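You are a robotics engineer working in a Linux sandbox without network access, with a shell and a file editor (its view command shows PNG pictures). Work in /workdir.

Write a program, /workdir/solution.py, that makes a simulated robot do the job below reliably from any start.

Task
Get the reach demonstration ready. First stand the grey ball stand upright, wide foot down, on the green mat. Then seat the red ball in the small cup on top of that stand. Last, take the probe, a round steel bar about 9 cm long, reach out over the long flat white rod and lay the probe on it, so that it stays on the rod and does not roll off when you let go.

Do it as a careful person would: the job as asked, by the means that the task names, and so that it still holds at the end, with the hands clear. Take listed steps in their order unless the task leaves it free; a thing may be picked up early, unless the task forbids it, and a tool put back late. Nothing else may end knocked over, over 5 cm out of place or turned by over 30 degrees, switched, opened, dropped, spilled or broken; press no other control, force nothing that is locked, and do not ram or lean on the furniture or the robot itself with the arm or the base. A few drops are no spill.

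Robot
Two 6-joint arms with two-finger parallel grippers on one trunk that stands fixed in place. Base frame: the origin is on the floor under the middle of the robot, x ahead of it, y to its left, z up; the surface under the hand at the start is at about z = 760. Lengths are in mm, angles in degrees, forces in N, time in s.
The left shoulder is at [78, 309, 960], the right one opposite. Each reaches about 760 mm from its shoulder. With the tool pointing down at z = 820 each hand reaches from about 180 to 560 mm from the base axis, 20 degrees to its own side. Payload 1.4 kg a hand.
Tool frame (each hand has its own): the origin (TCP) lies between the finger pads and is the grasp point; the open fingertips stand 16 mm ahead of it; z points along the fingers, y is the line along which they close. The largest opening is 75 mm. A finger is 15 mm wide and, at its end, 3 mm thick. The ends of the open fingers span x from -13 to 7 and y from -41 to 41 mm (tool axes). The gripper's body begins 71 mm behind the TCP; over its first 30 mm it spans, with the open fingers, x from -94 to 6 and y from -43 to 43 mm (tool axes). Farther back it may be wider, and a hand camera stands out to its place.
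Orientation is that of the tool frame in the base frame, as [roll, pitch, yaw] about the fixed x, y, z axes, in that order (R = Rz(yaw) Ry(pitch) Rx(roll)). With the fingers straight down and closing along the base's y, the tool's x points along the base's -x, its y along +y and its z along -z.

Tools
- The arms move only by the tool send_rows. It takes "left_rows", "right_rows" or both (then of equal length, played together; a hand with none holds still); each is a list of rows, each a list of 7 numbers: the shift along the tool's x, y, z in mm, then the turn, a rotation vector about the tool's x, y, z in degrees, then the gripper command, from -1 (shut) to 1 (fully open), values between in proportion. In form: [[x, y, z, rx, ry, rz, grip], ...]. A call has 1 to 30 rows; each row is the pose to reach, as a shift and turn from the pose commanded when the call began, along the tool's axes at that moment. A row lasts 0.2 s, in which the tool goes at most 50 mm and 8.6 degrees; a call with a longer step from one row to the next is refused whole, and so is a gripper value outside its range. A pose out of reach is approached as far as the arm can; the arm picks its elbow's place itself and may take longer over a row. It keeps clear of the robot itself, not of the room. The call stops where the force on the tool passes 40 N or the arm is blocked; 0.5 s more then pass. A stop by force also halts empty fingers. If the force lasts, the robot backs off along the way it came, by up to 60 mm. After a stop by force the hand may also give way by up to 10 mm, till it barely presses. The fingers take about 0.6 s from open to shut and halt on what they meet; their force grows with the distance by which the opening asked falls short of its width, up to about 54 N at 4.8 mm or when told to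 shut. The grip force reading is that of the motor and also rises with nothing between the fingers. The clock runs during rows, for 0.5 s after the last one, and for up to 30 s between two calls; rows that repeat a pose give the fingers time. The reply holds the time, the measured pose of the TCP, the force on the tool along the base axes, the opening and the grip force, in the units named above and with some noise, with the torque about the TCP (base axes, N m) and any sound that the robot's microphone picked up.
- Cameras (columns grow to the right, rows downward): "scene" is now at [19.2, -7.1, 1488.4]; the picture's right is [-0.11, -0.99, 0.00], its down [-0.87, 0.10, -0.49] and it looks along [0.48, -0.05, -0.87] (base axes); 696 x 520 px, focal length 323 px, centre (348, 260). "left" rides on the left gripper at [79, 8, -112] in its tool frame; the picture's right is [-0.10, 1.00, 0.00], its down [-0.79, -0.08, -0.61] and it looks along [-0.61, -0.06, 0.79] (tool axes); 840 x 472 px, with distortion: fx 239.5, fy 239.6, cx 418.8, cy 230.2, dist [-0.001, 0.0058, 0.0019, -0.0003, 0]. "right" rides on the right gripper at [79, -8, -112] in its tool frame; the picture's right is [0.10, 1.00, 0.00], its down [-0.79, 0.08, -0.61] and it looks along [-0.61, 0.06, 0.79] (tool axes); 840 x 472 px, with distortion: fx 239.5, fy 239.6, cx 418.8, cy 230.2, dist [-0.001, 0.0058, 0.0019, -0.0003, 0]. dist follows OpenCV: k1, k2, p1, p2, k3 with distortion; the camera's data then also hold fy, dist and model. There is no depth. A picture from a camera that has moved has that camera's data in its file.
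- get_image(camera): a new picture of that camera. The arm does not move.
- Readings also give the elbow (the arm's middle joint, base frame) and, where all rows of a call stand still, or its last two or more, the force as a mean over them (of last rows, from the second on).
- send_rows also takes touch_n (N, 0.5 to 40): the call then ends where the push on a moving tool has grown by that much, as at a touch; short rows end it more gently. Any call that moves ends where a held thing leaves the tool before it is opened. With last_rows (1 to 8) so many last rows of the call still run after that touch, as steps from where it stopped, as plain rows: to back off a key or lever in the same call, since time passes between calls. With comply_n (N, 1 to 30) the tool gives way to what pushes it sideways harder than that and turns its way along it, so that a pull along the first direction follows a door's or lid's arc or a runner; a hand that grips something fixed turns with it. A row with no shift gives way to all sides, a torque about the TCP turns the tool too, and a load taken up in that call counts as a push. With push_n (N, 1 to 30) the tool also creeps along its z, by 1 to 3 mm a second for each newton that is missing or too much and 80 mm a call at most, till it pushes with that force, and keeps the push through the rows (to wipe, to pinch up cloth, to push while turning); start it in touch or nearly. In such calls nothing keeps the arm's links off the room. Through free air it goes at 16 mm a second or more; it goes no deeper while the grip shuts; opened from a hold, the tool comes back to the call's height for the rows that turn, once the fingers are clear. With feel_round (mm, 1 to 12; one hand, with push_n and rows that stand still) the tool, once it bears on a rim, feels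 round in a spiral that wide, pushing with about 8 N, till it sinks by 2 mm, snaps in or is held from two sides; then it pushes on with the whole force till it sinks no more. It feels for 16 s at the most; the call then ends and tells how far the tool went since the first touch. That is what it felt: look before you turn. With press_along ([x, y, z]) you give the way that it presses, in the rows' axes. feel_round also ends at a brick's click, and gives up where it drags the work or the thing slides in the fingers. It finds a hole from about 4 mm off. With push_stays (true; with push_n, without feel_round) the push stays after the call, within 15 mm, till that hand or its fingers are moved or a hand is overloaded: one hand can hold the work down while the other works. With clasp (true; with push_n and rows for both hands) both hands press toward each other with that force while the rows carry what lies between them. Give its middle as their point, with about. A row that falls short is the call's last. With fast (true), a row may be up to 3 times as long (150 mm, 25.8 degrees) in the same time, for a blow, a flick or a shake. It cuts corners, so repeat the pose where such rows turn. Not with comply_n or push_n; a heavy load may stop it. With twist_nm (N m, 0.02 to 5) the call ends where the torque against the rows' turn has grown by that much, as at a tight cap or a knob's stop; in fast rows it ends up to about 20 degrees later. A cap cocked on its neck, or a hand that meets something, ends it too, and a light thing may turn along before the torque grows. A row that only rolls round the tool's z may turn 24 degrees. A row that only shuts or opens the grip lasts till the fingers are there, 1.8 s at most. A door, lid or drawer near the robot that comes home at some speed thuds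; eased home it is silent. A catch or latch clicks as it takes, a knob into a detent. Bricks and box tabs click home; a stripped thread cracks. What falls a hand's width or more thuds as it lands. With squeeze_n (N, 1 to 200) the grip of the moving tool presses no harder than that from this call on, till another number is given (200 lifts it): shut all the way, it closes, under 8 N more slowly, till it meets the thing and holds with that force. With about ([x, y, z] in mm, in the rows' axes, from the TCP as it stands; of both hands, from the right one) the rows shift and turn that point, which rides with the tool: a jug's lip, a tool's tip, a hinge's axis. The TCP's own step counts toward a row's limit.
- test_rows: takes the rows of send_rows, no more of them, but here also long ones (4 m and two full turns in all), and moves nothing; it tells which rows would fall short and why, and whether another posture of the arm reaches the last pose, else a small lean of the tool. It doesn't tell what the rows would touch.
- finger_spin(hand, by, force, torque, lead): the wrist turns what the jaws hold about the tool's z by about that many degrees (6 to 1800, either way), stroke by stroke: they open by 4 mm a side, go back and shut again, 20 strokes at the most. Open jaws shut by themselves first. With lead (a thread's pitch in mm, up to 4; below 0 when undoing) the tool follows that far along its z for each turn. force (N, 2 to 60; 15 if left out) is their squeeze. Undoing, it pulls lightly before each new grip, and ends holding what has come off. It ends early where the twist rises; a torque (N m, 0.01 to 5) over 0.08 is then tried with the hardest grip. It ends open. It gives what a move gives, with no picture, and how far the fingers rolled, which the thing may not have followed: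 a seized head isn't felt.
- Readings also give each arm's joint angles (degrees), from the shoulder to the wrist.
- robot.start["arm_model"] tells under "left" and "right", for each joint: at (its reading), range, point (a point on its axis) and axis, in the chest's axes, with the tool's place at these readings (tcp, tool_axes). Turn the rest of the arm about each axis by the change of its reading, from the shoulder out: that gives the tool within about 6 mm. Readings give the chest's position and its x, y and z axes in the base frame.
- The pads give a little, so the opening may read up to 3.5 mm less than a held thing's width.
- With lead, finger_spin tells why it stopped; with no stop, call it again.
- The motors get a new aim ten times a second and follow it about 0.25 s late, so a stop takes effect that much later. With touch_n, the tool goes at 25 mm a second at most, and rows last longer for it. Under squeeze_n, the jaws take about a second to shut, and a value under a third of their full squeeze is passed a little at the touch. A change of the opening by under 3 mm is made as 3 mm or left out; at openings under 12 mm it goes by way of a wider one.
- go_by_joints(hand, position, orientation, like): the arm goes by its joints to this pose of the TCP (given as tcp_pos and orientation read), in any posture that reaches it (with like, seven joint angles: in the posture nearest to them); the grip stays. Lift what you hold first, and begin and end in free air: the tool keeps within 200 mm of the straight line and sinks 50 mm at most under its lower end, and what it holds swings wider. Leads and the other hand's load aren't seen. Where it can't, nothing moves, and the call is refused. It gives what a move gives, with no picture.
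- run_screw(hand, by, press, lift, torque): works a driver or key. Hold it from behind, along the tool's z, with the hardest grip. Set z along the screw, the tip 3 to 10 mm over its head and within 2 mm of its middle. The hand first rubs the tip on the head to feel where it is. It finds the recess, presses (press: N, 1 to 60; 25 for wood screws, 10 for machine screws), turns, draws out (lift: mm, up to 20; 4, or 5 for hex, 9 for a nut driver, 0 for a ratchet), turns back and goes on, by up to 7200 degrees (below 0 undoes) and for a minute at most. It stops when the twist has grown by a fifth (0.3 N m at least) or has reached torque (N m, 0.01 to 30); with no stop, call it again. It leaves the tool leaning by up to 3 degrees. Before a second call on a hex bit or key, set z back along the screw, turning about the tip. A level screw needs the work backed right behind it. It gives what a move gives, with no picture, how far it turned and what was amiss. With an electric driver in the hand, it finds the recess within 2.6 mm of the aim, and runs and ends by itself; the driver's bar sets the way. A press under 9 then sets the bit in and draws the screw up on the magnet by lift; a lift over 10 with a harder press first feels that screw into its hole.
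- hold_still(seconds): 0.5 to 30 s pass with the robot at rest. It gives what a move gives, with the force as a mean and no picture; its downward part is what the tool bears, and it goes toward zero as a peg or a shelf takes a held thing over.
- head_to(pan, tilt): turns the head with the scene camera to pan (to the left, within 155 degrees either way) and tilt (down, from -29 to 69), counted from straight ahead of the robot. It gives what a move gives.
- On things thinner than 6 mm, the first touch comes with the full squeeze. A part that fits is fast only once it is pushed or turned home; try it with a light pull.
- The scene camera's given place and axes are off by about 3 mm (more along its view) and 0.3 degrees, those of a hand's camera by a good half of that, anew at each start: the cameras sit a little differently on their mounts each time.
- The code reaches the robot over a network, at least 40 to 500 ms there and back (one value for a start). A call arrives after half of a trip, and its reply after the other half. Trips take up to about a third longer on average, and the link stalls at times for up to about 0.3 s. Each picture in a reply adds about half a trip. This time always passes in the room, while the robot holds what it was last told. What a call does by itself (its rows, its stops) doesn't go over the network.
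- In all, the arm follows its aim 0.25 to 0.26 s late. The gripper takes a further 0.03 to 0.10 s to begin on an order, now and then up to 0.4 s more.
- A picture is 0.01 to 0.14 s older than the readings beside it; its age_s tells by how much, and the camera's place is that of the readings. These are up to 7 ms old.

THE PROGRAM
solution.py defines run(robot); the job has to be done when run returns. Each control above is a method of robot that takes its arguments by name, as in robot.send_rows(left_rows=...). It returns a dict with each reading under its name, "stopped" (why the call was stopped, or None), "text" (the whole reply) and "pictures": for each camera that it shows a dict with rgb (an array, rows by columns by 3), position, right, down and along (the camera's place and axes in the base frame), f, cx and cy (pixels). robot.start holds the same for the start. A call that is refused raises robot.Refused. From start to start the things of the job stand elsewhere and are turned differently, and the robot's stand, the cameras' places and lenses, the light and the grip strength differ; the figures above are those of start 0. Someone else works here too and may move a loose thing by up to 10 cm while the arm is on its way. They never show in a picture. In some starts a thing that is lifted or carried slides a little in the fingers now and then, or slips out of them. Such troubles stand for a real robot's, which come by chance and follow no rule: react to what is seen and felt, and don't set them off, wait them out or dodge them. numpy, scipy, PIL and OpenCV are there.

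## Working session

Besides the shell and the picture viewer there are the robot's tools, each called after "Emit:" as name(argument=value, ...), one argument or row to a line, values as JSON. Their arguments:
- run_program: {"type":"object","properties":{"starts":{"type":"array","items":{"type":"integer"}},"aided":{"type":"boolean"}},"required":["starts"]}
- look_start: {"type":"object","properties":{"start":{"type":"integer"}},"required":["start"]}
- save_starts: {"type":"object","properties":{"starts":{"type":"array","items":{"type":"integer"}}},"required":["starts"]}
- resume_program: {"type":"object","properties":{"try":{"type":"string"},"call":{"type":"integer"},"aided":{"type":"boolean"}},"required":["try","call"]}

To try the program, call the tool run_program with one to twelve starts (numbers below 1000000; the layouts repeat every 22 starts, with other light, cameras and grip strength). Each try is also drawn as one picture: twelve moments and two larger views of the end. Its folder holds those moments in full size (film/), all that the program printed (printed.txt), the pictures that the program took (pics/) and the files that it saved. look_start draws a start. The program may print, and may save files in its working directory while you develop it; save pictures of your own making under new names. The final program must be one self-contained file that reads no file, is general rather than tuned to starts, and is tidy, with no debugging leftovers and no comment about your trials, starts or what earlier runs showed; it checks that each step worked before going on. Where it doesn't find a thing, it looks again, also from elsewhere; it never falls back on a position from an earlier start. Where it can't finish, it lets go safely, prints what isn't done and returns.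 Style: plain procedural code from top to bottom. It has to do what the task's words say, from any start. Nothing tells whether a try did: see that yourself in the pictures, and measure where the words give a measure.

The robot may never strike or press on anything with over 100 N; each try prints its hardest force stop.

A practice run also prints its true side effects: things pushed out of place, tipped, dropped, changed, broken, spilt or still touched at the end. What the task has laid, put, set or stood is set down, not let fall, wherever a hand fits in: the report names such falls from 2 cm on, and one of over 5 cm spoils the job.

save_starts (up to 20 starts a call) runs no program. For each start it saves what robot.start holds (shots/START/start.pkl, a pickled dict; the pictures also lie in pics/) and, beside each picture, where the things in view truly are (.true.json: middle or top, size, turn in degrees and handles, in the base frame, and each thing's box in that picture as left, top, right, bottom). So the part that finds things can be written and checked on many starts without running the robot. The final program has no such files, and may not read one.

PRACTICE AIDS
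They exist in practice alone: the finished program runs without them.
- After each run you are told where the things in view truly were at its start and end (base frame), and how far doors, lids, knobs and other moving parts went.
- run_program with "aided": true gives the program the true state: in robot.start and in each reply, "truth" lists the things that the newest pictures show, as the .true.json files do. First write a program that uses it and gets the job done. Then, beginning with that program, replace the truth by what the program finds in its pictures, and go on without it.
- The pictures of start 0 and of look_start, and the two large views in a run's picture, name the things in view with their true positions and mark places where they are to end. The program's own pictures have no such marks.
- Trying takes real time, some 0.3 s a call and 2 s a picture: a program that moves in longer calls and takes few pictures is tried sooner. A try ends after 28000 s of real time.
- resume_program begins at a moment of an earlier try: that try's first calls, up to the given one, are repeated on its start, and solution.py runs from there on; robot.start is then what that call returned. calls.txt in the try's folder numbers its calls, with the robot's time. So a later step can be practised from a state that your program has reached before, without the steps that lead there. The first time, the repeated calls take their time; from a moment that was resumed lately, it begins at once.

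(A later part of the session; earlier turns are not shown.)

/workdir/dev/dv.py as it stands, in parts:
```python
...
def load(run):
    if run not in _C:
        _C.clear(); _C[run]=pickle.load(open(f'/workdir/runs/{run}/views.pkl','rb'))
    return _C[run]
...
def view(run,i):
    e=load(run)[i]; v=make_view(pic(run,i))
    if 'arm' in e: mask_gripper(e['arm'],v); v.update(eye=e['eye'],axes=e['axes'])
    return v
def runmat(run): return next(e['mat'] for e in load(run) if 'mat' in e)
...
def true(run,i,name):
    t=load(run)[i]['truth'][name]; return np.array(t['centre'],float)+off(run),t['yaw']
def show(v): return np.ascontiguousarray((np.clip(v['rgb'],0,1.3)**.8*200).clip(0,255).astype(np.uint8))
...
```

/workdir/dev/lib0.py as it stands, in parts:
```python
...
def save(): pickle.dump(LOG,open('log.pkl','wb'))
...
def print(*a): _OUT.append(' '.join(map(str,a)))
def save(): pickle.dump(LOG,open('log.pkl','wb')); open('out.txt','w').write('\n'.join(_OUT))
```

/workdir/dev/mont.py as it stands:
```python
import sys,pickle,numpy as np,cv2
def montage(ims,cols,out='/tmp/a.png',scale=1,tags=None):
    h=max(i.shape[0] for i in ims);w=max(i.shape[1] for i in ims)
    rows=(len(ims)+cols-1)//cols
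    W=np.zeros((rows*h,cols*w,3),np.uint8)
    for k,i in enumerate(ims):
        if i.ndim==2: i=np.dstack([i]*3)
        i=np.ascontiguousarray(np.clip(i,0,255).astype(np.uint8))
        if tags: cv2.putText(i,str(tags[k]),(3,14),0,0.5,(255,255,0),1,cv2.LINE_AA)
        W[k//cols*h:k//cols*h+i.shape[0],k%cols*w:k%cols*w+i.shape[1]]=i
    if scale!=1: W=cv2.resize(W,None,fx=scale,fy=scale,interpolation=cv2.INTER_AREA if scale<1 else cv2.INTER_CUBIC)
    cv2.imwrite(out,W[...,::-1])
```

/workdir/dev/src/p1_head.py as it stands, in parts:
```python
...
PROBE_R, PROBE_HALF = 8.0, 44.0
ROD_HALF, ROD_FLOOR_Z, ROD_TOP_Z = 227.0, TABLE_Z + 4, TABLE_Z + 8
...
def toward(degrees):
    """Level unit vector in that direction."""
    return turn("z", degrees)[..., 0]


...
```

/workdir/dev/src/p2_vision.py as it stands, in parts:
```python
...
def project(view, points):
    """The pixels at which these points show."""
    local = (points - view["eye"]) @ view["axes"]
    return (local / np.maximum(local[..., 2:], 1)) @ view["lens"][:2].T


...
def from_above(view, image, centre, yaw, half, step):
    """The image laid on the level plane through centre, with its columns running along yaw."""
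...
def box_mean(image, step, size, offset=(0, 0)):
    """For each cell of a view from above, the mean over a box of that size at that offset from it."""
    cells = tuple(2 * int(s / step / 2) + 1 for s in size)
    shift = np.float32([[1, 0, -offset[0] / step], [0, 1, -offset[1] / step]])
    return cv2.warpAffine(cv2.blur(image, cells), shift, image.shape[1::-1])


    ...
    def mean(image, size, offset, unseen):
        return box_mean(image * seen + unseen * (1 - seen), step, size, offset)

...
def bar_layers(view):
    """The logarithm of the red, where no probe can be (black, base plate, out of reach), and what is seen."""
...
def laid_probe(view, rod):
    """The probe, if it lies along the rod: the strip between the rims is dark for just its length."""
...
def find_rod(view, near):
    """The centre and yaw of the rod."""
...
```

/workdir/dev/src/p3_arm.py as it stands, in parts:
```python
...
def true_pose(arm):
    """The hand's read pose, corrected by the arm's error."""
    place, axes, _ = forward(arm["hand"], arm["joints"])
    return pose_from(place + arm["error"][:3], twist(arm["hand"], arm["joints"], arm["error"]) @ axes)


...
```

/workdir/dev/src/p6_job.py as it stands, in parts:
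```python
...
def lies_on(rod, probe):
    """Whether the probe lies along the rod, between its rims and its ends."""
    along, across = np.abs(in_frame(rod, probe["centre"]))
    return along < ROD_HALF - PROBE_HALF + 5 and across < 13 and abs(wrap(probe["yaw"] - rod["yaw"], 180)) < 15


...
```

```bash
cd /workdir; grep -h PEEK runs/020_*/out.txt | grep -E "above|settl|open|back" | cut -c1-120; for s in 54; do awk '/HACK beside/{f=1} f' runs/020_start$s/out.txt | grep -v -E "stand#|seated|mat \[|open 75" | cut -c1-170; done
```

```text
 134.5 PEEK above [467. 107. 794.] 0 ball [466. 107. 844.] tcp [463.8 111.4 853.1 -45. ] 23.1
 138.9 PEEK settl [467. 107. 794.] 0 ball [466. 107. 835.] tcp [463.5 111.9 845.1 -44.9] 23.1
 140.0 PEEK open  [467. 107. 794.] 0 ball [467. 107. 834.] tcp [463.6 112.  845.1 -44.9] 45.1
 142.0 PEEK back  [467. 107. 794.] 0 ball [467. 107. 834.] tcp [444.  131.6 906.3 -44.9] 45.1
 138.5 PEEK above [512. -87. 794.] 0 ball [510. -89. 841.] tcp [512.7 -84.6 852.8  44.4] 23.1
 140.5 PEEK settl [512. -87. 794.] 0 ball [511. -89. 836.] tcp [512.9 -83.5 846.4  44.7] 23.1
 142.4 PEEK open  [512. -87. 794.] 0 ball [512. -87. 834.] tcp [512.9 -83.8 845.6  44.6] 45.1
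 144.8 PEEK back  [512. -87. 794.] 0 ball [512. -87. 834.] tcp [ 494.  -103.8  906.    44.7] 45.1
 184.8 PEEK above [511. -34. 794.] 0 ball [510. -33. 844.] tcp [504.7 -27.9 853.8 -29.8] 23.2
 190.5 PEEK settl [511. -34. 794.] 0 ball [510. -34. 835.] tcp [505.3 -29.1 844.3 -30.1] 23.2
 193.0 PEEK open  [511. -34. 794.] 0 ball [511. -34. 834.] tcp [505.9 -28.1 844.8 -29.9] 45.0
 195.7 PEEK back  [511. -34. 794.] 0 ball [511. -34. 834.] tcp [477.9 -12.6 902.8 -29.8] 45.0
 181.3 PEEK above [507.  52. 794.] 0 ball [505.  53. 845.] tcp [500.8  57.9 853.5 -29.4] 23.0
 184.4 PEEK settl [507.  52. 794.] 0 ball [505.  54. 836.] tcp [500.9  59.1 845.7 -29.4] 23.0
 186.8 PEEK open  [507.  52. 794.] 0 ball [507.  52. 834.] tcp [500.6  59.  843.8 -29.4] 45.1
 189.6 PEEK back  [507.  52. 794.] 0 ball [507.  52. 834.] tcp [477.   73.  906.3 -29.3] 45.1
 153.4 PEEK above [507. 164. 794.] 0 ball [505. 164. 845.] tcp [503.8 160.2 853.8 -30.5] 23.2
 155.1 PEEK settl [507. 164. 794.] 0 ball [505. 165. 837.] tcp [502.8 160.5 845.5 -30.4] 23.2
 156.8 PEEK open  [507. 164. 794.] 0 ball [507. 164. 834.] tcp [502.8 160.7 845.5 -30.4] 45.0
 158.9 PEEK back  [507. 164. 794.] 0 ball [507. 164. 834.] tcp [477.6 173.6 906.1 -30.3] 45.0
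 145.3 PEEK above [571. 253. 794.] 0 ball [571. 253. 848.] tcp [564.1 256.  853.8 -44.8] 23.1
 150.2 PEEK settl [571. 253. 794.] 0 ball [572. 252. 840.] tcp [564.2 254.6 845.1 -45. ] 23.1
 151.3 PEEK open  [571. 252. 794.] 0 ball [571. 252. 834.] tcp [563.8 254.7 845.1 -45. ] 44.9
 153.5 PEEK back  [571. 252. 794.] 0 ball [571. 252. 834.] tcp [538.8 279.1 901.7 -44.9] 44.9
 228.6 PEEK above [460.  57. 794.] 0 ball [460.  56. 845.] tcp [458.2  57.7 852.9 -45.3] 23.1
 232.7 PEEK settl [460.  57. 794.] 0 ball [460.  58. 836.] tcp [457.7  57.9 845.  -45.4] 23.1
 235.2 PEEK open  [460.  57. 794.] 0 ball [460.  57. 834.] tcp [458.1  58.5 845.1 -45.4] 45.1
 237.8 PEEK back  [460.  57. 794.] 0 ball [460.  57. 834.] tcp [436.2  78.  904.7 -45.4] 45.1
 169.0 PEEK above [538. 156. 794.] 0 ball [540. 158. 844.] tcp [540.7 159.6 852.7  30. ] 23.0
 173.9 PEEK settl [539. 156. 794.] 0 ball [540. 158. 839.] tcp [540.4 157.6 848.6  29.9] 23.0
 175.3 PEEK open  [538. 156. 794.] 0 ball [538. 156. 834.] tcp [540.6 157.9 848.6  29.9] 45.2
 177.6 PEEK back  [538. 156. 794.] 0 ball [538. 156. 834.] tcp [514.4 143.9 907.8  29.7] 45.2
 231.8 HACK beside 35.6
 233.1   move True [330.5 -27.3 786.5  96.7   5.    0. ] miss [-2.1 -0.8 -2.7] w 14.8
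 235.7   settle True miss [-1.   0.2 -0.4] lead [ 0.3 -1.4 -1.   0.4 -1.2 -0.5]
 237.6   move True [330.5 -27.3 776.5  96.7   5.    0. ] miss [-1.  -2.6  0.8] w 14.8
 237.6   settle True miss [-1.  -2.6  0.8] lead [-0.4  1.1  1.1 -4.5 -0.9  1.1]
 238.7 MOVED white rod [292.0 -39.0 764.0] [287.0 -40.0 764.0]
 238.7   open 23 -> 23.0 [329.8 -29.5 777.4  96.5   4.6   0.3]
 241.8   move True [331.  -36.5 867.1  96.5   4.6   0.3] miss [-0.   0.4 -1.3] w 23.0
 249.6  rod#39 [288.6 -43.9 766. ] 96.8 0.94 vs [ 7.3 -3.2] 0.8
 249.6  laid False
 249.6  probe#39 [318.6 -28.3 768. ] 96.0 0.64 vs [ 0.7 -2.1  0. ] 0.0
 249.6 CHOOSE left [318.6 -28.3 775.  276.    0.    0. ] [288.6 -43.9 779.  276.8   0.    0. ]
 257.7   move True [318.6 -28.3 865.  276.    0.    0. ] miss [-0.3  1.3 -1. ] w 74.9
 258.8   open 40 -> 40.2 [318.9 -27.7 863.6 -83.7  -0.3   0.1]
 258.8 look#40 left True err [ 5.7  8.  -0.2  0.4  0.6  0.4  0.8] sd [0.2 0.4 0.6] at [321.8 -23.2 863.1 -83.4  -0.7   0.6]
 258.8  probe#40 [322.2 -28.3 768. ] 96.0 0.35 vs [ 4.2 -2.   0. ] 0.0
 262.0   move True [322.2 -28.3 831.  276.    0.    0. ] miss [-1.2  0.5 -0.3] w 40.2
 262.0   settle True miss [-1.2  0.5 -0.3] lead [-0.5  1.1  0.2 -0.8 -1.4 -2.1]
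 262.0 look#41 left True err [ 5.8  8.5 -0.4  0.3  0.6  0.5  0.9] sd [0.2 0.3 0.5] at [321.1 -27.3 830.5 -83.9  -0.3   0.1]
 262.0  probe#41 [319.7 -29.  768. ] 94.0 0.29 vs [ 1.8 -2.7  0. ] -2.0
 265.4   move True [319.7 -29.  786.  274.    0.    0. ] miss [-0.7  0.2 -0.4] w 40.2
 265.4   settle True miss [-0.7  0.2 -0.4] lead [-1.1  1.2  0.1  0.2 -0.5 -2.3]
 270.4 MOVED white rod [287.0 -40.0 764.0] [314.0 -37.0 764.0]
 270.4   move True [358.8 -24.6 785.6 -85.7   0.1  -0.1] miss [-0.8  0.4 -1.4] w 40.2
 270.4 HACK rolled [342. -27. 768.]
 272.7   move True [358.4 -24.6 874.2 -85.5  -0.3  -0.2] miss [-0.   1.6 -1.9] w 40.2
 280.9  rod#42 [315.8 -42.6 766. ] 94.0 0.93 vs [ 9.1 -3.7] 0.0
 280.9  laid False
 280.9  probe#42 [347.8 -26.3 768. ] 96.0 0.58 vs [ 1.9 -3.   0. ] 0.0
 280.9 CHOOSE left [347.7 -25.7 775.5 276.    5.    0. ] [317.9 -71.9 779.5 274.    5.    0. ]
 289.4   move True [346.9 -17.9 865.2 276.    5.    0. ] miss [-0.6 -1.2 -1. ] w 74.9
 290.5   open 40 -> 40.2 [346.8 -19.6 864.1 -84.1   5.2  -0. ]
 290.5 look#43 left True err [ 5.   8.2 -0.6  0.2  0.6  0.5  0.9] sd [0.2 0.3 0.5] at [346.  -19.9 863.9 -84.1   5.2  -0.1]
 290.5  probe#43 [350.2 -26.8 768. ] 94.0 0.33 vs [ 4.2 -3.5  0. ] -2.0
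 293.4   move True [349.8 -21.3 831.4 274.    5.    0. ] miss [-0.   1.6 -0.9] w 40.2
 293.4   settle True miss [-0.   1.6 -0.9] lead [ 0.2  0.9  0.9 -1.9 -0.1 -1.5]
 293.4 look#44 left True err [ 4.2  7.3 -0.1  0.1  0.6  0.5  0.8] sd [0.2 0.2 0.4] at [348.9 -20.6 831.  -86.    4.8  -0.3]
 293.4  probe#44 [346.4 -28.1 768. ] 96.0 0.21 vs [ 0.5 -4.8  0. ] 0.0
 296.8   move True [346.3 -26.5 786.5 276.    5.    0. ] miss [-1.   0.2 -1.4] w 40.2
 299.4   settle True miss [-0.4 -0.8 -0.2] lead [-0.3 -0.9 -0.7 -0.7 -1.   1.1]
 304.4 MOVED white rod [315.0 -37.0 764.0] [339.0 -36.0 764.0]
 304.4   move True [385.6 -23.1 786.3 -84.    5.    0.1] miss [-0.9  2.2 -0.2] w 40.2
 304.4 HACK rolled [369. -24. 768.]
 306.6   move True [384.2 -13.  875.8 -83.6   5.   -0.2] miss [-1.1  0.9 -2.3] w 40.2
 314.9  rod#45 [339.3 -43.4 766. ] 92.4 1.0 vs [11. -4.] 0.4
 314.9  laid False
 314.9  probe#45 [374.6 -22.5 768. ] 98.0 0.59 vs [ 1.7 -2.3  0. ] 2.0
 314.9 CHOOSE left [374.5 -21.9 775.5 278.    5.    0. ] [340.6 -72.7 779.5 272.4   5.    0. ]
 323.4   move True [373.4 -14.1 865.2 278.    5.    0. ] miss [-0.4  0.2 -0.8] w 74.9
 324.5   open 40 -> 40.2 [373.3 -14.2 864.5 -82.2   4.9  -0.3]
 324.5 look#46 left True err [ 5.3  8.5 -0.1  0.2  0.6  0.5  0.9] sd [0.2 0.3 0.5] at [374.4 -13.  864.5 -81.9   4.9  -0.3]
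 324.5  probe#46 [373.5 -23.7 768. ] 94.0 0.23 vs [ 0.6 -3.4  0. ] -2.0
 327.4   move True [373.1 -18.1 831.4 274.    5.    0. ] miss [-0.8 -0.2 -0.5] w 40.2
 327.4   settle True miss [-0.8 -0.2 -0.5] lead [-0.6  0.9  0.9 -0.8 -1.3 -3.3]
 327.4 look#47 left True err [ 5.6  8.8 -0.4  0.3  0.6  0.5  0.9] sd [0.1 0.2 0.4] at [372.6 -18.1 830.6 -85.6   4.9  -0. ]
 327.4  probe#47 [373.5 -23.7 768. ] 94.0 0.23 vs [ 0.6 -3.4  0. ] -2.0
 330.8   move True [373.4 -22.  786.5 274.    5.    0. ] miss [-0.8 -0.6 -0.4] w 40.2
 330.8   settle True miss [-0.8 -0.6 -0.4] lead [-0.4  0.9  1.2 -1.2 -1.2 -2.2]
 335.7 MOVED white rod [339.0 -36.0 764.0] [351.0 -35.0 764.0]
 335.7   move True [412.2 -17.1 786.1 -85.9   4.9  -0. ] miss [-2.5  0.6 -0.7] w 40.2
 335.7 HACK rolled [391. -22. 768.]
 338.0   move True [409.8  -9.3 875.1 -85.7   4.5  -0.5] miss [-0.2  0.1 -0.6] w 40.2
 346.5  rod#48 [351.7 -41.7 766. ] 92.4 0.99 vs [10.3 -3.6] 0.4
 346.5  laid False
 346.5  probe#48 [396.9 -21.2 768. ] 90.0 0.36 vs [ 3.  -2.9  0. ] -3.0
 346.5 CHOOSE right [396.9 -21.2 775.   90.    0.    0. ] [351.7 -41.7 779.   92.4   0.    0. ]
 355.4   move True [396.9 -21.2 865.   90.    0.    0. ] miss [-1.1 -0.2  0.1] w 74.5
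 356.5   open 40 -> 39.4 [395.3 -21.4 864.4  90.   -0.3   0.1]
 356.5 look#49 right True err [ 2.7  9.2  0.2 -0.  -2.9 -0.3  1.6] sd [0.2 0.3 0.5] at [396.3 -21.7 864.3  89.9  -0.    0.1]
 356.5  probe#49 [387.3 -20.  768. ] 92.0 0.34 vs [-6.6 -1.7  0. ] -1.0
 359.8   move True [387.3 -20.  820.   92.    0.    0. ] miss [ 0.  -0.  -0.3] w 39.4
 359.8   settle True miss [ 0.  -0.  -0.3] lead [ 0.7  0.5  2.4 -2.9 -0.3  2.7]
 359.8 look#50 right True err [ 3.2  9.  -0.2 -0.1 -2.9 -0.3  1.6] sd [0.1 0.2 0.4] at [387.8 -20.2 819.3  91.7  -0.3   0.1]
 359.8  probe#50 [394.5 -19.9 768. ] 92.0 0.32 vs [ 0.6 -1.6  0. ] -1.0
 363.3   move True [394.5 -19.9 775.   92.    0.    0. ] miss [-2.5 -0.9  3.4] w 39.4
 371.0   settle False miss [-2.1 -1.7  3. ] lead [-2.1  2.8  2.8 -7.6 -2.   2.7]
 376.7 MOVED white rod [351.0 -36.0 764.0] [359.0 -37.0 764.0]
 376.7   open 0 -> 16.4 [391.7 -23.6 778.5  91.8  -0.8   0.7]
 378.8 MOVED white rod [359.0 -37.0 764.0] [359.0 -38.0 783.0]
 378.8   move True [391.7 -23.6 806.5  91.8  -0.8   0.7] miss [-0.6 -1.3 -6.4] w 16.4
 381.1 MOVED white rod [359.0 -38.0 783.0] [319.0 -57.0 790.0]
 381.1   move True [351.7 -41.7 810.4  92.4  -0.8   0. ] miss [-1.5  0.  -3.8] w 16.4
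 381.1 look#51 right True err [ 2.8  9.4 -0.7 -0.  -2.9 -0.3  1.6] sd [0.2 0.2 0.4] at [349.8 -41.3 806.2  92.7  -1.    0.5]
 381.1  rims#51 None
 383.8 MOVED white rod [319.0 -57.0 790.0] [318.0 -56.0 812.0]
 383.8   move True [349.8 -41.3 834.2  92.7  -1.    0.5] miss [-0.3  0.1 -5.3] w 16.4
 386.5 MOVED white rod [318.0 -56.0 812.0] [358.0 -38.0 787.0]
 386.5   move True [391.7 -23.6 806.5  91.8  -0.8   0.7] miss [-1.5 -0.6 -3.6] w 16.4
 388.4 MOVED white rod [358.0 -38.0 787.0] [359.0 -39.0 765.0]
 388.4   move True [391.7 -23.6 785.5  91.8  -0.8   0.7] miss [-0.4 -1.6 -4.5] w 16.4
 392.4   settle True miss [-0.3  0.3 -1.5] lead [-0.2 -1.7 -0.7  2.5 -0.7 -0.4]
 394.3 MOVED white rod [360.0 -38.0 768.0] [359.0 -40.0 764.0]
 394.3   move True [391.7 -23.6 775.5  91.8  -0.8   0.7] miss [-1.5 -0.4  3. ] w 16.4
 394.3   settle True miss [-1.5 -0.4  3. ] lead [ 0.7  1.8 -0.8 -2.4 -1.2  0.6]
 395.3   open 23 -> 23.4 [390.8 -23.3 778.3  92.1  -0.8   0.5]
 398.5   move True [391.6 -22.1 868.2  92.1  -0.8   0.5] miss [-1.   0.2 -1.7] w 23.4
 406.6  rod#52 [359.4 -45.2 766. ] 92.0 1.03 vs [ 9.8 -3. ] 1.0
 406.6  laid False
 406.6  probe#52 None
 412.3 look#53 left True err [ 3.2  5.3  3.6  0.3  0.5 -0.1  0.8] sd [1.7 0.9 2. ] at [296.  319.9 964.8   5.6   0.3  -0.6]
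 412.3  laid False
 412.3  probe#53 None
 418.0 look#54 right True err [ 4.6  2.   1.3  0.1 -3.3 -0.   1.7] sd [2.2 1.6 2.8] at [ 299.3 -283.3  960.6    5.8    0.1    0.4]
 418.0  laid False
 418.0  probe#54 None
 424.7 look#55 left True err [2.2 6.2 1.1 0.6 0.5 0.1 0.5] sd [0.6 0.6 0.8] at [371.8 125.2 955.5 -29.   19.4   0.4]
 424.7  laid False
 424.7  probe#55 None
 431.7 look#56 right True err [ 0.2  6.8  4.7 -0.1 -3.  -0.2  1.9] sd [1.1 1.  1.3] at [327.7 -61.8 961.6  40.7  19.1  -0.5]
 431.7  laid False
 431.7  probe#56 None
 437.1 look#57 left True err [ 2.7  2.9  4.2  1.   0.5 -0.5  0. ] sd [1.1 1.3 2.6] at [213.9 481.1 965.   50.6   0.2  -0.7]
 437.1  laid False
 437.1  probe#57 [541.6 648.4 768. ] 32.0 0.32 vs [137.6 669.6   0. ] -60.0
 439.4 CHOOSE left [536.7 646.1 777.4  32.   30.   -4. ] [359.2 -40.4 780.4 272.   30.    0. ]
 444.6   move True [495.6 626.8 855.2  32.   30.   -4. ] miss [-1.9 -0.  -1.2] w 74.9
 445.9   open 40 -> 40.2 [493.7 626.9 854.   32.1  29.9  -4.1]
 445.9 look#58 left False err [ 2.7  2.9  4.2  1.   0.5 -0.5  0. ] sd [4.1 4.2 4.7] at [493.7 626.9 854.   32.1  29.9  -4.1]
 445.9  probe#58 None
 456.0  rod#59 [359.4 -45.2 766. ] 92.0 1.01 vs [ 9.8 -3. ] 1.0
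 456.0  laid False
 456.0  probe#59 None
 461.7 look#60 left True err [ 2.1  4.3  3.3  1.1  0.3 -0.3  0.1] sd [2.2 0.9 2.4] at [298.7 324.5 959.2   5.7   0.6   0.1]
 461.7  laid False
 461.7  probe#60 None
 467.4 look#61 right True err [ 2.1  0.5  4.6  0.  -3.3 -0.2  1.7] sd [2.3 1.5 2.9] at [ 300.5 -283.   958.8    5.4   -0.2   -0.3]
 467.4  laid False
 467.4  probe#61 None
 473.9 look#62 left True err [ 2.4  6.3  0.9  1.4  0.4 -0.1 -0.2] sd [0.6 0.7 0.8] at [372.7 127.3 955.4 -29.   19.5   0.4]
 473.9  laid False
 473.9  probe#62 None
 481.0 look#63 right True err [-0.3  7.1  4.6  0.1 -3.  -0.2  1.9] sd [1.  0.9 1.3] at [330.5 -60.2 957.6  40.9  18.9  -0.2]
 481.0  laid False
 481.0  probe#63 None
 486.6 look#64 left True err [ 2.8  2.9  3.8  1.7  0.5 -0.6 -0.6] sd [1.1 1.4 2.6] at [211.3 484.1 964.2  50.7   0.1  -0.3]
 486.6  laid False
 486.6  probe#64 None
 491.2 look#65 right True err [ 1.  -5.2  0.7 -0.3 -3.5  0.4  2. ] sd [2.4 2.3 3.2] at [ 246.6 -462.9  954.7  -39.6    0.3    0.9]
 491.2  laid False
 491.2  probe#65 None
 496.8 look#66 left True err [ 3.4  7.1  3.   1.6  0.5  0.2 -0.5] sd [0.8 1.1 1.6] at [216.6 122.7 959.9 -49.1   0.5   0.8]
 496.8  laid False
 496.8  probe#66 None
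 503.6 look#67 right True err [-1.9  6.4  1.  -0.4 -3.7  0.3  2.1] sd [1.5 1.3 2.1] at [173.5 -79.2 958.9  60.8  -0.3  -0.3]
 503.6  laid True
```

View /workdir/runs/020_start54/film.png

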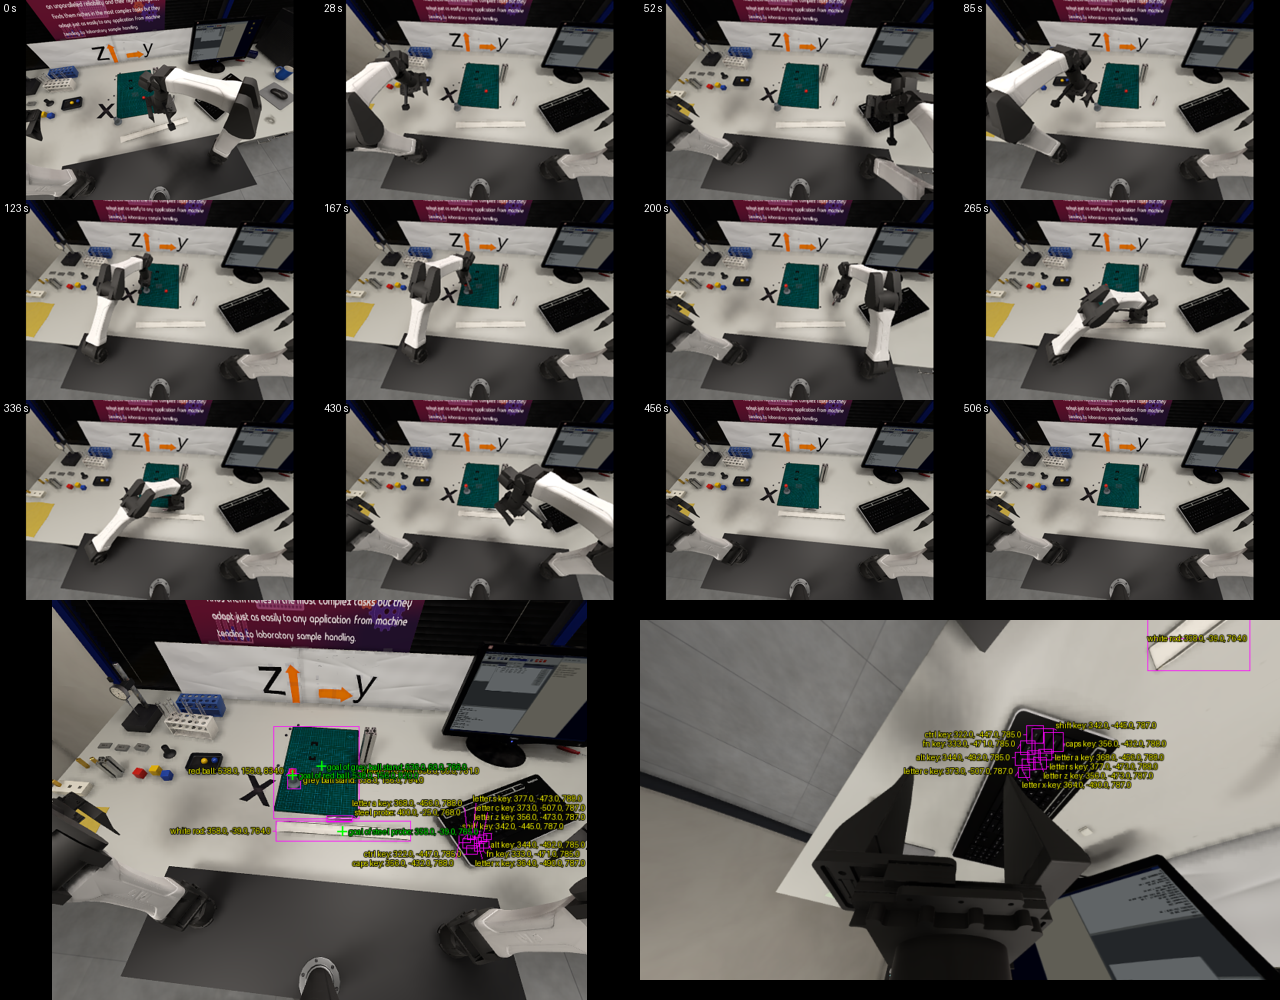

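```bash
cd /workdir; for s in 34 51 52 47 53 44 46; do echo == $s; awk '/HACK beside/{f=1} f' runs/020_start$s/out.txt | grep -E "HACK|MOVED|CHOOSE|laid True|open 0|rod#|STOP" | cut -c1-130 | head -24; done
```

```text
== 34
 190.3 HACK beside 35.9
 196.9 MOVED white rod [270.0 -76.0 764.0] [267.0 -77.0 764.0]
 208.1  rod#36 [266.1 -90.3 766. ] 106.0 0.87 vs [14.7 -4.9] 0.0
 208.1 CHOOSE left [304.1 -77.5 775.5 286.    5.    0. ] [265.9 -89.7 779.5 286.    5.    0. ]
 227.4 HACK rolled [332. -71. 768.]
 237.6  rod#39 [266.4 -91.5 766. ] 106.0 0.9 vs [15.7 -5.9] 0.0
 237.6 CHOOSE left [331.4 -70.7 775.5 286.    5.    0. ] [257.9 -62.  779.5 286.    5.    0. ]
 260.4   open 0 -> 14.8 [331.7 -69.9 777.5 -76.2   4.8   0.1]
 286.4  rod#44 [268.4 -89.6 766. ] 105.6 0.54 vs [14.4 -3.3] 0.6
 286.4  laid True
== 51
 249.2 HACK beside 35.9
 257.1 MOVED white rod [352.0 118.0 764.0] [348.0 118.0 764.0]
 267.4  rod#44 [346.3 105.8 766. ] 92.8 1.02 vs [ 6.1 -2.9] -0.2
 267.4 CHOOSE left [389.  122.5 775.  270.    0.    0. ] [346.3 105.8 779.  272.8   0.    0. ]
 280.0 HACK rolled [428.  42. 768.]
 291.4  rod#47 [346.4 104.6 766. ] 92.8 1.07 vs [ 7.3 -2.9] -0.2
 291.4 CHOOSE left [430.9  39.3 775.5 282.    5.    0. ] [347.8  75.3 779.5 272.8   5.    0. ]
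 315.2   open 0 -> 15.0 [427.   36.7 778.3 -79.9   4.5  -0.3]
 344.4  rod#52 [346.4 104.6 766. ] 92.8 0.68 vs [ 7.3 -2.9] -0.2
 344.4  laid True
== 52
 207.5 HACK beside -31.2
 216.6 MOVED white rod [304.0 133.0 764.0] [311.0 132.0 764.0]
 226.7  rod#35 [307.7 135.2 766. ] 84.8 0.97 vs [-2.9  1.3] -0.2
 226.7 CHOOSE right [269.3 110.7 775.5  86.    5.    0. ] [302.2  74.8 779.5  84.8   5.    0. ]
 253.5 MOVED white rod [310.0 133.0 764.0] [277.0 136.0 764.0]
 253.5 HACK rolled [240. 112. 768.]
 263.3  rod#38 [269.8 130.3 766. ] 78.8 0.92 vs [ 6.4 -1.1] 0.8
 263.3 CHOOSE right [240.1 112.9 776.6  82.    5.    4. ] [258.   70.8 779.5  78.8   5.    0. ]
 281.6 HACK rolled [234. 113. 768.]
 291.4  rod#41 [270.7 135.2 766. ] 78.4 0.94 vs [ 1.2 -0.1] 0.4
 291.4 CHOOSE left [234.8 114.7 778.  262.    0.  -12. ] [270.7 135.2 779.  258.4   0.    0. ]
 304.5 HACK rolled [234. 113. 768.]
 315.9  rod#44 [270.7 135.2 766. ] 78.4 0.95 vs [ 1.3 -0.1] 0.4
 315.9 CHOOSE right [234.8 112.8 778.   80.   10.    8. ] [270.4 133.9 780.   78.4  10.    0. ]
 341.2 MOVED white rod [276.0 136.0 764.0] [263.0 138.0 764.0]
 341.2 HACK rolled [229. 114. 768.]
 351.1  rod#47 [259.6 142.7 766. ] 77.2 0.9 vs [-4.5  0.5] 0.2
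 351.1 CHOOSE left [228.8 114.5 778.6  78.   -5.   12. ] [266.4 172.6 779.6  77.2  -5.    0. ]
 378.5 HACK rolled [203. 120. 768.]
 394.0  rod#50 [259.1 140.3 766. ] 77.2 0.92 vs [-1.9  0.6] 0.2
 431.9  laid True
== 47
 246.3 HACK beside 33.4
 253.9 MOVED white rod [264.0 -149.0 764.0] [257.0 -150.0 764.0]
 266.3  rod#39 [ 255.5 -150.2  766. ] 96.4 0.81 vs [ 3.7 -1.1] 0.4
 266.3 CHOOSE left [ 293.7 -111.5  776.   276.    10.     0. ] [ 255.4 -148.8  780.   276.4   10.     0. ]
 297.8 HACK rolled [ 323. -112.  768.]
 309.5  rod#42 [ 255.  -145.3  766. ] 96.0 0.83 vs [-1.3 -1.1] 0.0
 309.5 CHOOSE left [ 322.7 -105.5  776.   274.    10.     0. ] [ 251.7 -114.   780.   276.    10.     0. ]
 337.7   open 0 -> 15.1 [ 321.8 -109.9  778.7  -83.9   10.1   -0.1]
 368.8  rod#47 [ 255.5 -150.2  766. ] 96.0 0.55 vs [ 3.7 -1.1] 0.0
 368.8  laid True
== 53
 290.5 HACK beside 31.2
 296.8 MOVED white rod [270.0 -202.0 764.0] [265.0 -201.0 764.0]
 308.7  rod#49 [ 261.6 -209.2  766. ] 83.6 0.8 vs [ 7.5 -1.8] 0.6
 308.7 CHOOSE right [ 313.9 -146.2  775.    82.     0.     0. ] [ 264.9 -179.3  779.    83.6    0.     0. ]
 336.6 HACK rolled [ 342. -146.  768.]
 348.2  rod#52 [ 260.9 -204.1  766. ] 83.2 0.83 vs [ 2.5 -1.9] 0.2
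 348.2 CHOOSE right [ 341.9 -148.4  775.6   80.    -5.     0. ] [ 261.  -203.4  779.6   83.2   -5.     0. ]
 375.8   open 0 -> 15.1 [ 341.4 -149.8  777.7   78.1   -5.7    0.2]
 413.9  rod#57 [ 260.3 -209.   766. ] 83.6 0.57 vs [ 6.5 -2.1] 0.6
 413.9  laid True
== 44
 197.8 HACK beside 38.3
 219.0  rod#32 [ 315.4 -145.9  766. ] 98.8 0.85 vs [ 2.3 -5.6] -0.2
 219.0 CHOOSE right [ 361.1 -172.8  775.    98.     0.     0. ] [ 315.4 -145.9  779.    98.8    0.     0. ]
 244.0 MOVED white rod [316.0 -149.0 764.0] [345.0 -144.0 764.0]
 244.0 HACK rolled [ 388. -172.  768.]
 256.2  rod#35 [ 342.2 -130.4  766. ] 102.0 0.88 vs [-8.7 -5.7] 0.0
 256.2 CHOOSE right [ 391.7 -167.4  775.   102.     0.     0. ] [ 342.2 -130.4  779.   102.     0.     0. ]
 281.1 MOVED white rod [345.0 -144.0 764.0] [374.0 -139.0 764.0]
 281.1 HACK rolled [ 410. -167.  768.]
 293.5  rod#38 [ 374.3 -136.7  766. ] 105.2 0.94 vs [ 2.7 -5.2] 0.2
 293.5 CHOOSE right [ 414.3 -161.3  775.6  106.    -5.     0. ] [ 374.1 -136.   779.6  105.2   -5.     0. ]
 324.2 MOVED white rod [374.0 -139.0 764.0] [384.0 -136.0 764.0]
 324.2 HACK rolled [ 434. -159.  768.]
 336.9  rod#41 [ 385.1 -138.1  766. ] 107.6 0.98 vs [ 6.9 -5.9] 0.6
 336.9 CHOOSE right [ 439.3 -154.3  775.6  108.    -5.     0. ] [ 375.8 -108.9  779.6  107.6   -5.     0. ]
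 368.9 MOVED white rod [385.0 -136.0 764.0] [393.0 -136.0 764.0]
 368.9   open 0 -> 16.3 [ 434.  -156.8  779.4  107.6   -5.6    0.3]
 371.1 MOVED white rod [393.0 -136.0 764.0] [390.0 -137.0 783.0]
 373.9 MOVED white rod [390.0 -137.0 783.0] [333.0 -88.0 789.0]
 376.8 MOVED white rod [333.0 -88.0 789.0] [331.0 -90.0 813.0]
 380.0 MOVED white rod [331.0 -90.0 813.0] [389.0 -135.0 787.0]
 381.9 MOVED white rod [389.0 -135.0 787.0] [389.0 -136.0 767.0]
 384.5 MOVED white rod [389.0 -137.0 766.0] [392.0 -136.0 769.0]
 386.4 MOVED white rod [392.0 -136.0 769.0] [391.0 -137.0 764.0]
== 46
 258.5 HACK beside 34.5
 266.9 MOVED white rod [307.0 -132.0 764.0] [303.0 -131.0 764.0]
 278.8  rod#37 [ 298.2 -130.5  766. ] 80.8 0.84 vs [ 3.3 -4. ] 0.8
 278.8 CHOOSE right [ 344.4 -109.5  775.    78.     0.     0. ] [ 298.2 -130.5  779.    80.8    0.     0. ]
 303.8 MOVED white rod [303.0 -131.0 764.0] [310.0 -132.0 764.0]
 303.8 HACK rolled [ 369. -119.  768.]
 315.4  rod#40 [ 306.8 -124.4  766. ] 79.6 0.87 vs [-3.9 -3.6] -0.4
 315.4 CHOOSE right [ 370.  -113.9  775.    80.     0.     0. ] [312.2 -94.9 779.   79.6   0.    0. ]
 334.6   open 0 -> 14.9 [ 369.8 -116.7  776.4   78.2    0.1   -0.1]
 365.1  rod#45 [ 304.8 -135.4  766. ] 79.2 0.56 vs [ 7.2 -2.5] 0.2
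 365.1  laid True
```

```bash
cd /workdir; for s in 52 44; do echo == $s; tail -22 runs/020_start$s/out.txt | cut -c1-150; done; cat dev/dv.py | head -60; grep -h "open 0 ->" runs/01[4-9]*/out.txt runs/020*/out.txt | awk '{print $5}' | sort -n | uniq -c | awk '{printf "%s:%s ", $2, $1}'
```

```text
== 52
 394.0  laid False
 394.0  probe#50 None
 398.8 look#51 left True err [-5.4 -8.1 -4.3  0.6 -7.1  0.3  1.1] sd [2.4 3.3 3. ] at [291.1 362.  955.8  14.4  -0.1   0.3]
 398.8  laid False
 398.8  probe#51 None
 404.0 look#52 right True err [  1.2 -13.4   1.8  -0.8   4.    1.5  -1.1] sd [2.8 3.3 3.1] at [ 289.5 -233.6  969.4   14.8    0.7    1.1]
 404.0  laid False
 404.0  probe#52 None
 410.2 look#53 left True err [ -8.2 -10.3   6.    0.2  -6.6   0.2   1.1] sd [0.6 0.7 0.6] at [390.6 169.2 967.6 -21.2  18.9  -0.2]
 410.2  laid False
 410.2  probe#53 None
 417.2 look#54 right True err [ -2.  -17.8  -4.   -1.5   4.2   1.5  -0.9] sd [1.7 1.4 2.3] at [290.8 -31.9 952.7  48.6  19.2  -0.2]
 417.2  laid False
 417.2  probe#54 None
 422.3 look#55 left True err [-20.1  15.8  -0.    0.5  -7.4  -0.3   1.2] sd [1.1 1.5 2.5] at [171.2 531.5 952.   59.8   0.3  -0.8]
 422.3  laid False
 422.3  probe#55 None
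 426.6 look#56 right True err [ 1.5 -2.5  6.2 -2.   4.   2.  -0.3] sd [2.1 2.3 3.3] at [ 270.  -407.   972.1  -30.2    0.3    0.5]
 426.6  laid False
 426.6  probe#56 None
 431.9 look#57 left True err [-14.  -16.   -2.9   0.4  -7.1  -0.4   0.8] sd [0.6 0.9 1.1] at [245.8 113.2 955.4 -40.8  -0.8  -0.1]
 431.9  laid True
== 44
 442.8  laid False
 442.8  probe#49 None
 448.4 look#50 right True err [ 2.5  5.7  4.  -0.3 -1.2  0.1  1.5] sd [2.  1.6 2.1] at [ 298.1 -308.8  962.3   -2.4    0.2    0.4]
 448.4  laid False
 448.4  probe#50 [ 438.2 -300.1  768. ] 114.0 0.28 vs [ -12.5 -150.4    0. ] 8.0
 451.1 CHOOSE right [ 438.2 -300.1  775.   294.     0.     0. ] [ 411.3 -133.9  779.   286.4    0.     0. ]
 457.5   move True [ 438.2 -300.1  865.   294.     0.     0. ] miss [-0.4 -0.7 -0.8] w 75.0
 458.6   open 40 -> 40.0 [ 438.1 -300.9  864.3  -65.9   -0.    -0.2]
 458.6 look#51 right True err [ 2.9  5.9  2.3 -0.3 -1.1  0.1  1.5] sd [0.3 0.3 1.1] at [ 438.5 -300.7  862.6  -65.9   -0.1   -0.3]
 458.6  probe#51 None
 467.3   open 75.0 -> 75.0 [ 300.2 -299.1 1000.8   -0.1    0.3    0.2]
 470.1 mat [690.7 -33.7 763. ] 180.02 True off [4.7 6.3 0. ]
 470.1  stand#52 [520.8 -82.1 763. ] lean [0. 0.] vs [ 4.1 -1.4  0. ]
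 470.1  seated True
 470.1  rod#52 [ 411.3 -133.9  766. ] 106.4 0.99 vs [10.  -5.5] 0.4
 470.1  laid False
 470.1  probe#52 None
 475.8 look#53 left True err [ 4.8  2.8  3.6 -0.9 -1.9  1.2 -2.6] sd [3.  4.  3.5] at [298.6 288.4 959.1  -2.9  -0.3   0.2]
 475.8  laid False
 475.8  probe#53 None
 481.4 look#54 right True err [ 3.3  5.7  2.7 -0.3 -1.2  0.3  1.5] sd [2.2 1.5 2.4] at [ 299.3 -312.1  960.6   -2.8   -0.1    0.1]
 481.4  laid True
import pickle,json,glob,time,sys,os,numpy as np
src=''.join(open(f).read() for f in sorted(glob.glob('/workdir/dev/src/p*.py'))); exec(src)
from mont import montage
np.set_printoptions(precision=1,suppress=True,linewidth=170)
_C={}
def load(run):
    if run not in _C:
        _C.clear(); _C[run]=pickle.load(open(f'/workdir/runs/{run}/views.pkl','rb'))
    return _C[run]
def pic(run,i):
    e=load(run)[i]; p=dict(e['pic']); p['rgb']=cv2.imdecode(p['rgb'],1); return p
def view(run,i):
    e=load(run)[i]; v=make_view(pic(run,i))
    if 'arm' in e: mask_gripper(e['arm'],v); v.update(eye=e['eye'],axes=e['axes'])
    return v
def runmat(run): return next(e['mat'] for e in load(run) if 'mat' in e)
def off(run):
    return (runmat(run)['centre']-load(run)[-1]['truth']['green grid mat']['centre'])*[1,1,0]
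def true(run,i,name):
    t=load(run)[i]['truth'][name]; return np.array(t['centre'],float)+off(run),t['yaw']
def show(v): return np.ascontiguousarray((np.clip(v['rgb'],0,1.3)**.8*200).clip(0,255).astype(np.uint8))
def arms_at(run,i):
    L=load(run); A=[]
    for h in SIDE:
        a=dict([e['arm'] for e in L[:i] if 'arm' in e and e['arm']['hand']==h][-1]); read(a,L[i]['r']); A.append(a)
    return A
def scene_at(run,i):
    v=view(run,i); sc={"view": v, "mat": runmat(run), "stand": None, "ball": None, "probe": None, "rod": None}; A=arms_at(run,i); note_things(sc,v,A); return A,sc
def heights(room):
    h=(room['distance']==0).sum(-1)*CELL; return cv2.resize(cv2.applyColorMap((h*1.45).clip(0,255).astype(np.uint8)[::-1,::-1].copy(),cv2.COLORMAP_TURBO)[...,::-1].copy(),None,fx=4,fy=4,interpolation=cv2.INTER_NEAREST)
14.6:3 14.7:3 14.8:22 14.9:17 15.0:17 15.1:13 15.2:1 16.0:1 16.1:3 16.3:3 16.4:1 16.5:1 16.7:1 22.9:3 23.0:21 23.1:18 23.2:19 23.3:1 23.4:2 24.0:2 24.1:17 24.2:17 24.3:14 24.4:7 24.5:6 
```

```bash
cd /workdir; grep -E "open 0 -> 16" runs/01[0-9]*/out.txt runs/020*/out.txt | cut -c1-130; cd dev; python - <<'E'
from dv import *
from PIL import Image
ims=[]
for run,i in (('020_start54',67),('020_start52',57),('020_start44',54)):
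    v=view(run,i); im=show(v); 
    rod=find_rod(view(run,{67:59,57:50,54:52}[i]),runmat(run)['centre']*[.75,.75,1]); p=laid_probe(v,rod)
    im[v['seen']==0]//=2
    a,b=np.round(project(v,p['centre']+np.outer([-44,44],toward(p['yaw'])))).astype(int).tolist(); cv2.line(im,a,b,(255,0,0),1)
    c,y=true(run,i,'steel probe'); cv2.circle(im,np.round(project(v,c)).astype(int).tolist(),20,(0,255,0),1)
    ims.append(im)
Image.fromarray(np.vstack(ims)).save('/tmp/a.png')
E
```

```text
runs/018_start51/out.txt: 352.7   open 0 -> 16.1 [388.3  36.7 779.5 -86.5  -0.4  -0.7]
runs/018_start51/out.txt: 411.5   open 0 -> 16.3 [391.9  35.6 780.5  92.9   9.7   0.4]
runs/018_start51/out.txt: 467.9   open 0 -> 16.1 [391.6  39.2 780.9 -87.7  14.9  -1. ]
runs/018_start51/out.txt: 526.6   open 0 -> 16.0 [396.   28.7 781.3 101.9  25.7   0.1]
runs/018_start51/out.txt: 584.5   open 0 -> 16.5 [392.9  42.5 781.7 -78.2 -11.    7.8]
runs/018_start51/out.txt: 641.7   open 0 -> 16.1 [403.3  31.8 781.  -78.5  25.7   0.7]
runs/018_start51/out.txt: 698.2   open 0 -> 16.3 [401.5  45.2 780.1 -79.6   4.6  -0.9]
runs/018_start51/out.txt: 754.2   open 0 -> 16.7 [403.1  45.7 780.2 100.4  -0.3  -7.9]
runs/020_start44/out.txt: 368.9   open 0 -> 16.3 [ 434.  -156.8  779.4  107.6   -5.6    0.3]
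runs/020_start54/out.txt: 376.7   open 0 -> 16.4 [391.7 -23.6 778.5  91.8  -0.8   0.7]
```

View /tmp/a.png

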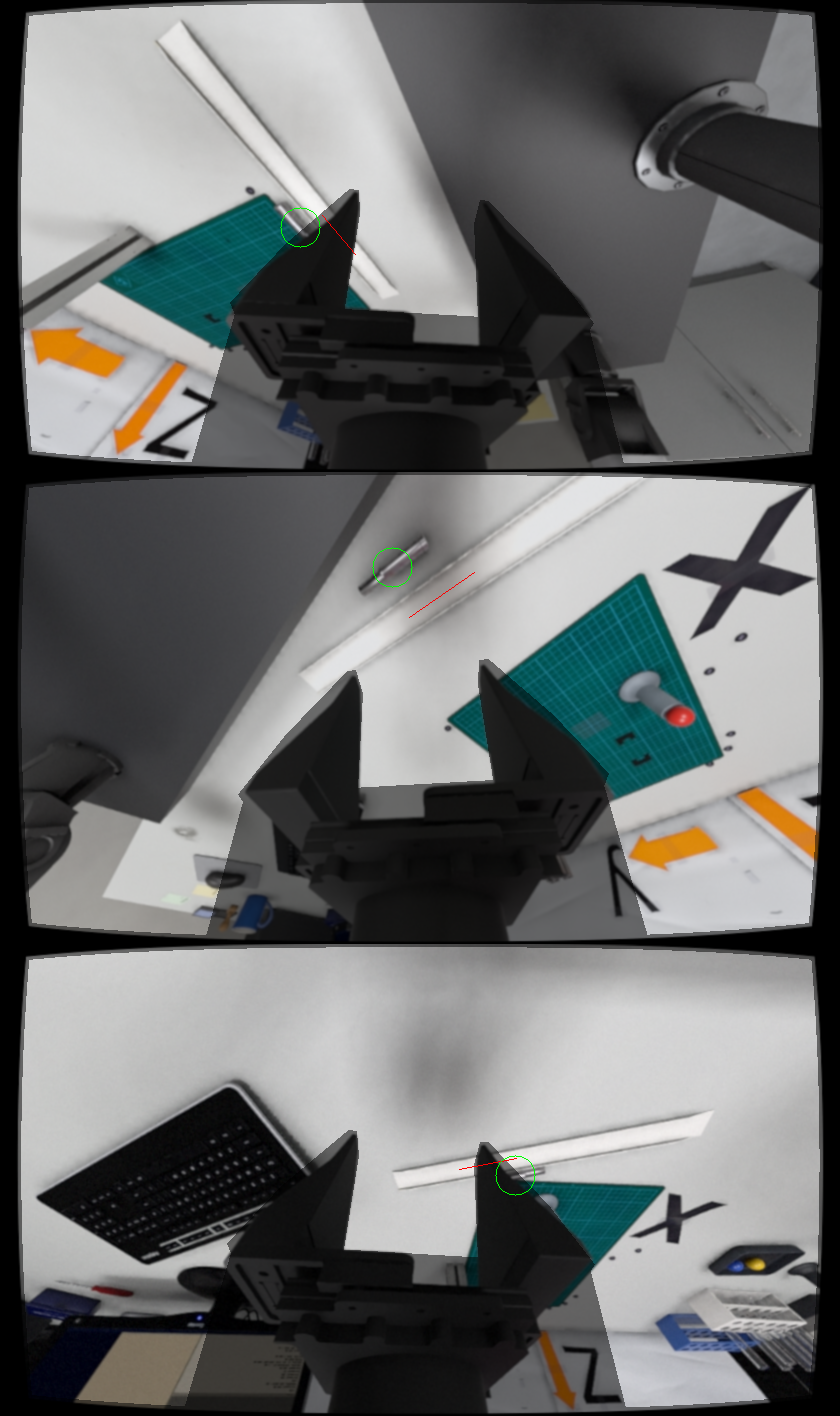

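```bash
cd /workdir/dev; cat > t_laid.py <<'E'
from dv import *
from multiprocessing import Pool
def old(view, rod):
    centre = np.r_[rod["centre"][:2], ROD_FLOOR_Z + PROBE_R / 2]
    flat, place = from_above(view, bar_layers(view), centre, rod["yaw"], (ROD_HALF + 40, 12), 2.0)
    level = flat[..., 0].mean(0, keepdims=True)
    middle = np.maximum(*(box_mean(level, 2.0, (26, 0), (s, 0)) for s in (-26, 26)))
    ends = np.minimum(*(box_mean(level, 2.0, (16, 0), (s, 0)) for s in (-62, 62)))
    return (ends - np.maximum(middle, box_mean(level, 2.0, (26, 0))))[0, 40:-40].max()
def new(view, rod):
    centre = np.r_[rod["centre"][:2], ROD_FLOOR_Z + PROBE_R / 2]
    flat, place = from_above(view, bar_layers(view), centre, rod["yaw"], (ROD_HALF + 40, 36), 2.0)
    strip, beside = flat[12:-12].mean(0), np.maximum(flat[:3].mean(0), flat[-3:].mean(0))
    level, seen = (strip - beside)[None, :, 0], flat[..., 2].min(0, keepdims=True)
    middle = np.max([box_mean(level, 2.0, (26, 0), (s, 0)) for s in (-26, 0, 26)], 0)
    ends = np.minimum(*(box_mean(level, 2.0, (16, 0), (s, 0)) for s in (-62, 62)))
    return ((ends - middle) * (box_mean(seen, 2.0, (140, 0)) > 0.99))[0, 40:-40].max()
def job(run):
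    out=[]
    try: L=load(run)
    except Exception: return out
    first=next((i for i,e in enumerate(L) if 'mat' in e),None)
    if first is None: return out
    rod=None
    for i,e in enumerate(L):
        if i<=first or 'white rod' not in e['truth'] or 'steel probe' not in e['truth']: continue
        if e['cam']!='scene' and ('arm' not in e or true_pose(e['arm'])[2]<930 or rod is None): continue
        v=view(run,i)
        if e['cam']=='scene':
            rod=find_rod(v,runmat(run)['centre']*[.75,.75,1])
            if rod is None: continue
        c,y=true(run,i,'white rod'); p,py=true(run,i,'steel probe')
        on=lies_on({'centre':c,'yaw':y},{'centre':p,'yaw':py}) and p[2]<773
        out.append((run,i,e['cam'],bool(on),old(v,rod),new(v,rod)))
    return out
runs=[os.path.basename(r) for r in sorted(glob.glob('/workdir/runs/01[4-9]_*')+glob.glob('/workdir/runs/02*'))]
with Pool(os.cpu_count()) as P: R=sum(P.map(job,runs),[])
for cam in ('scene','hand'):
  for on in (True,False):
    S=[r for r in R if (r[2]=='scene')==(cam=='scene') and r[3]==on]
    if not S: continue
    print(cam,on,len(S))
    for k in (4,5):
        S.sort(key=lambda r:r[k],reverse=not on); print('  ',[(r[0],r[1],round(float(r[k]),3)) for r in S[:5]])
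E
nproc; time python t_laid.py
```

```text
2
scene True 53
   [('016_start27', 38, 0.14), ('016_start22', 34, 0.192), ('014_start15', 49, 0.235), ('016_start39', 40, 0.246), ('016_start29', 35, 0.26)]
   [('016_start27', 38, 0.149), ('016_start22', 34, 0.204), ('016_start39', 40, 0.256), ('016_start29', 35, 0.262), ('014_start15', 49, 0.267)]
scene False 254
   [('020_start52', 47, 0.028), ('020_start52', 23, 0.025), ('014_start15', 18, 0.025), ('014_start15', 23, 0.024), ('020_start52', 30, 0.024)]
   [('018_start44', 16, 0.025), ('018_start44', 18, 0.025), ('018_start44', 37, 0.024), ('018_start44', 22, 0.024), ('018_start44', 40, 0.023)]
hand False 44
   [('020_start54', 67, 0.954), ('020_start52', 57, 0.2), ('020_start44', 54, 0.133), ('020_start52', 51, 0.104), ('020_start44', 50, 0.1)]
   [('020_start52', 57, 0.076), ('018_start45', 40, 0.029), ('020_start54', 63, 0.018), ('018_start45', 46, 0.016), ('018_start45', 57, 0.015)]
real	5m36.949s
user	9m13.954s
sys	0m20.704s
```

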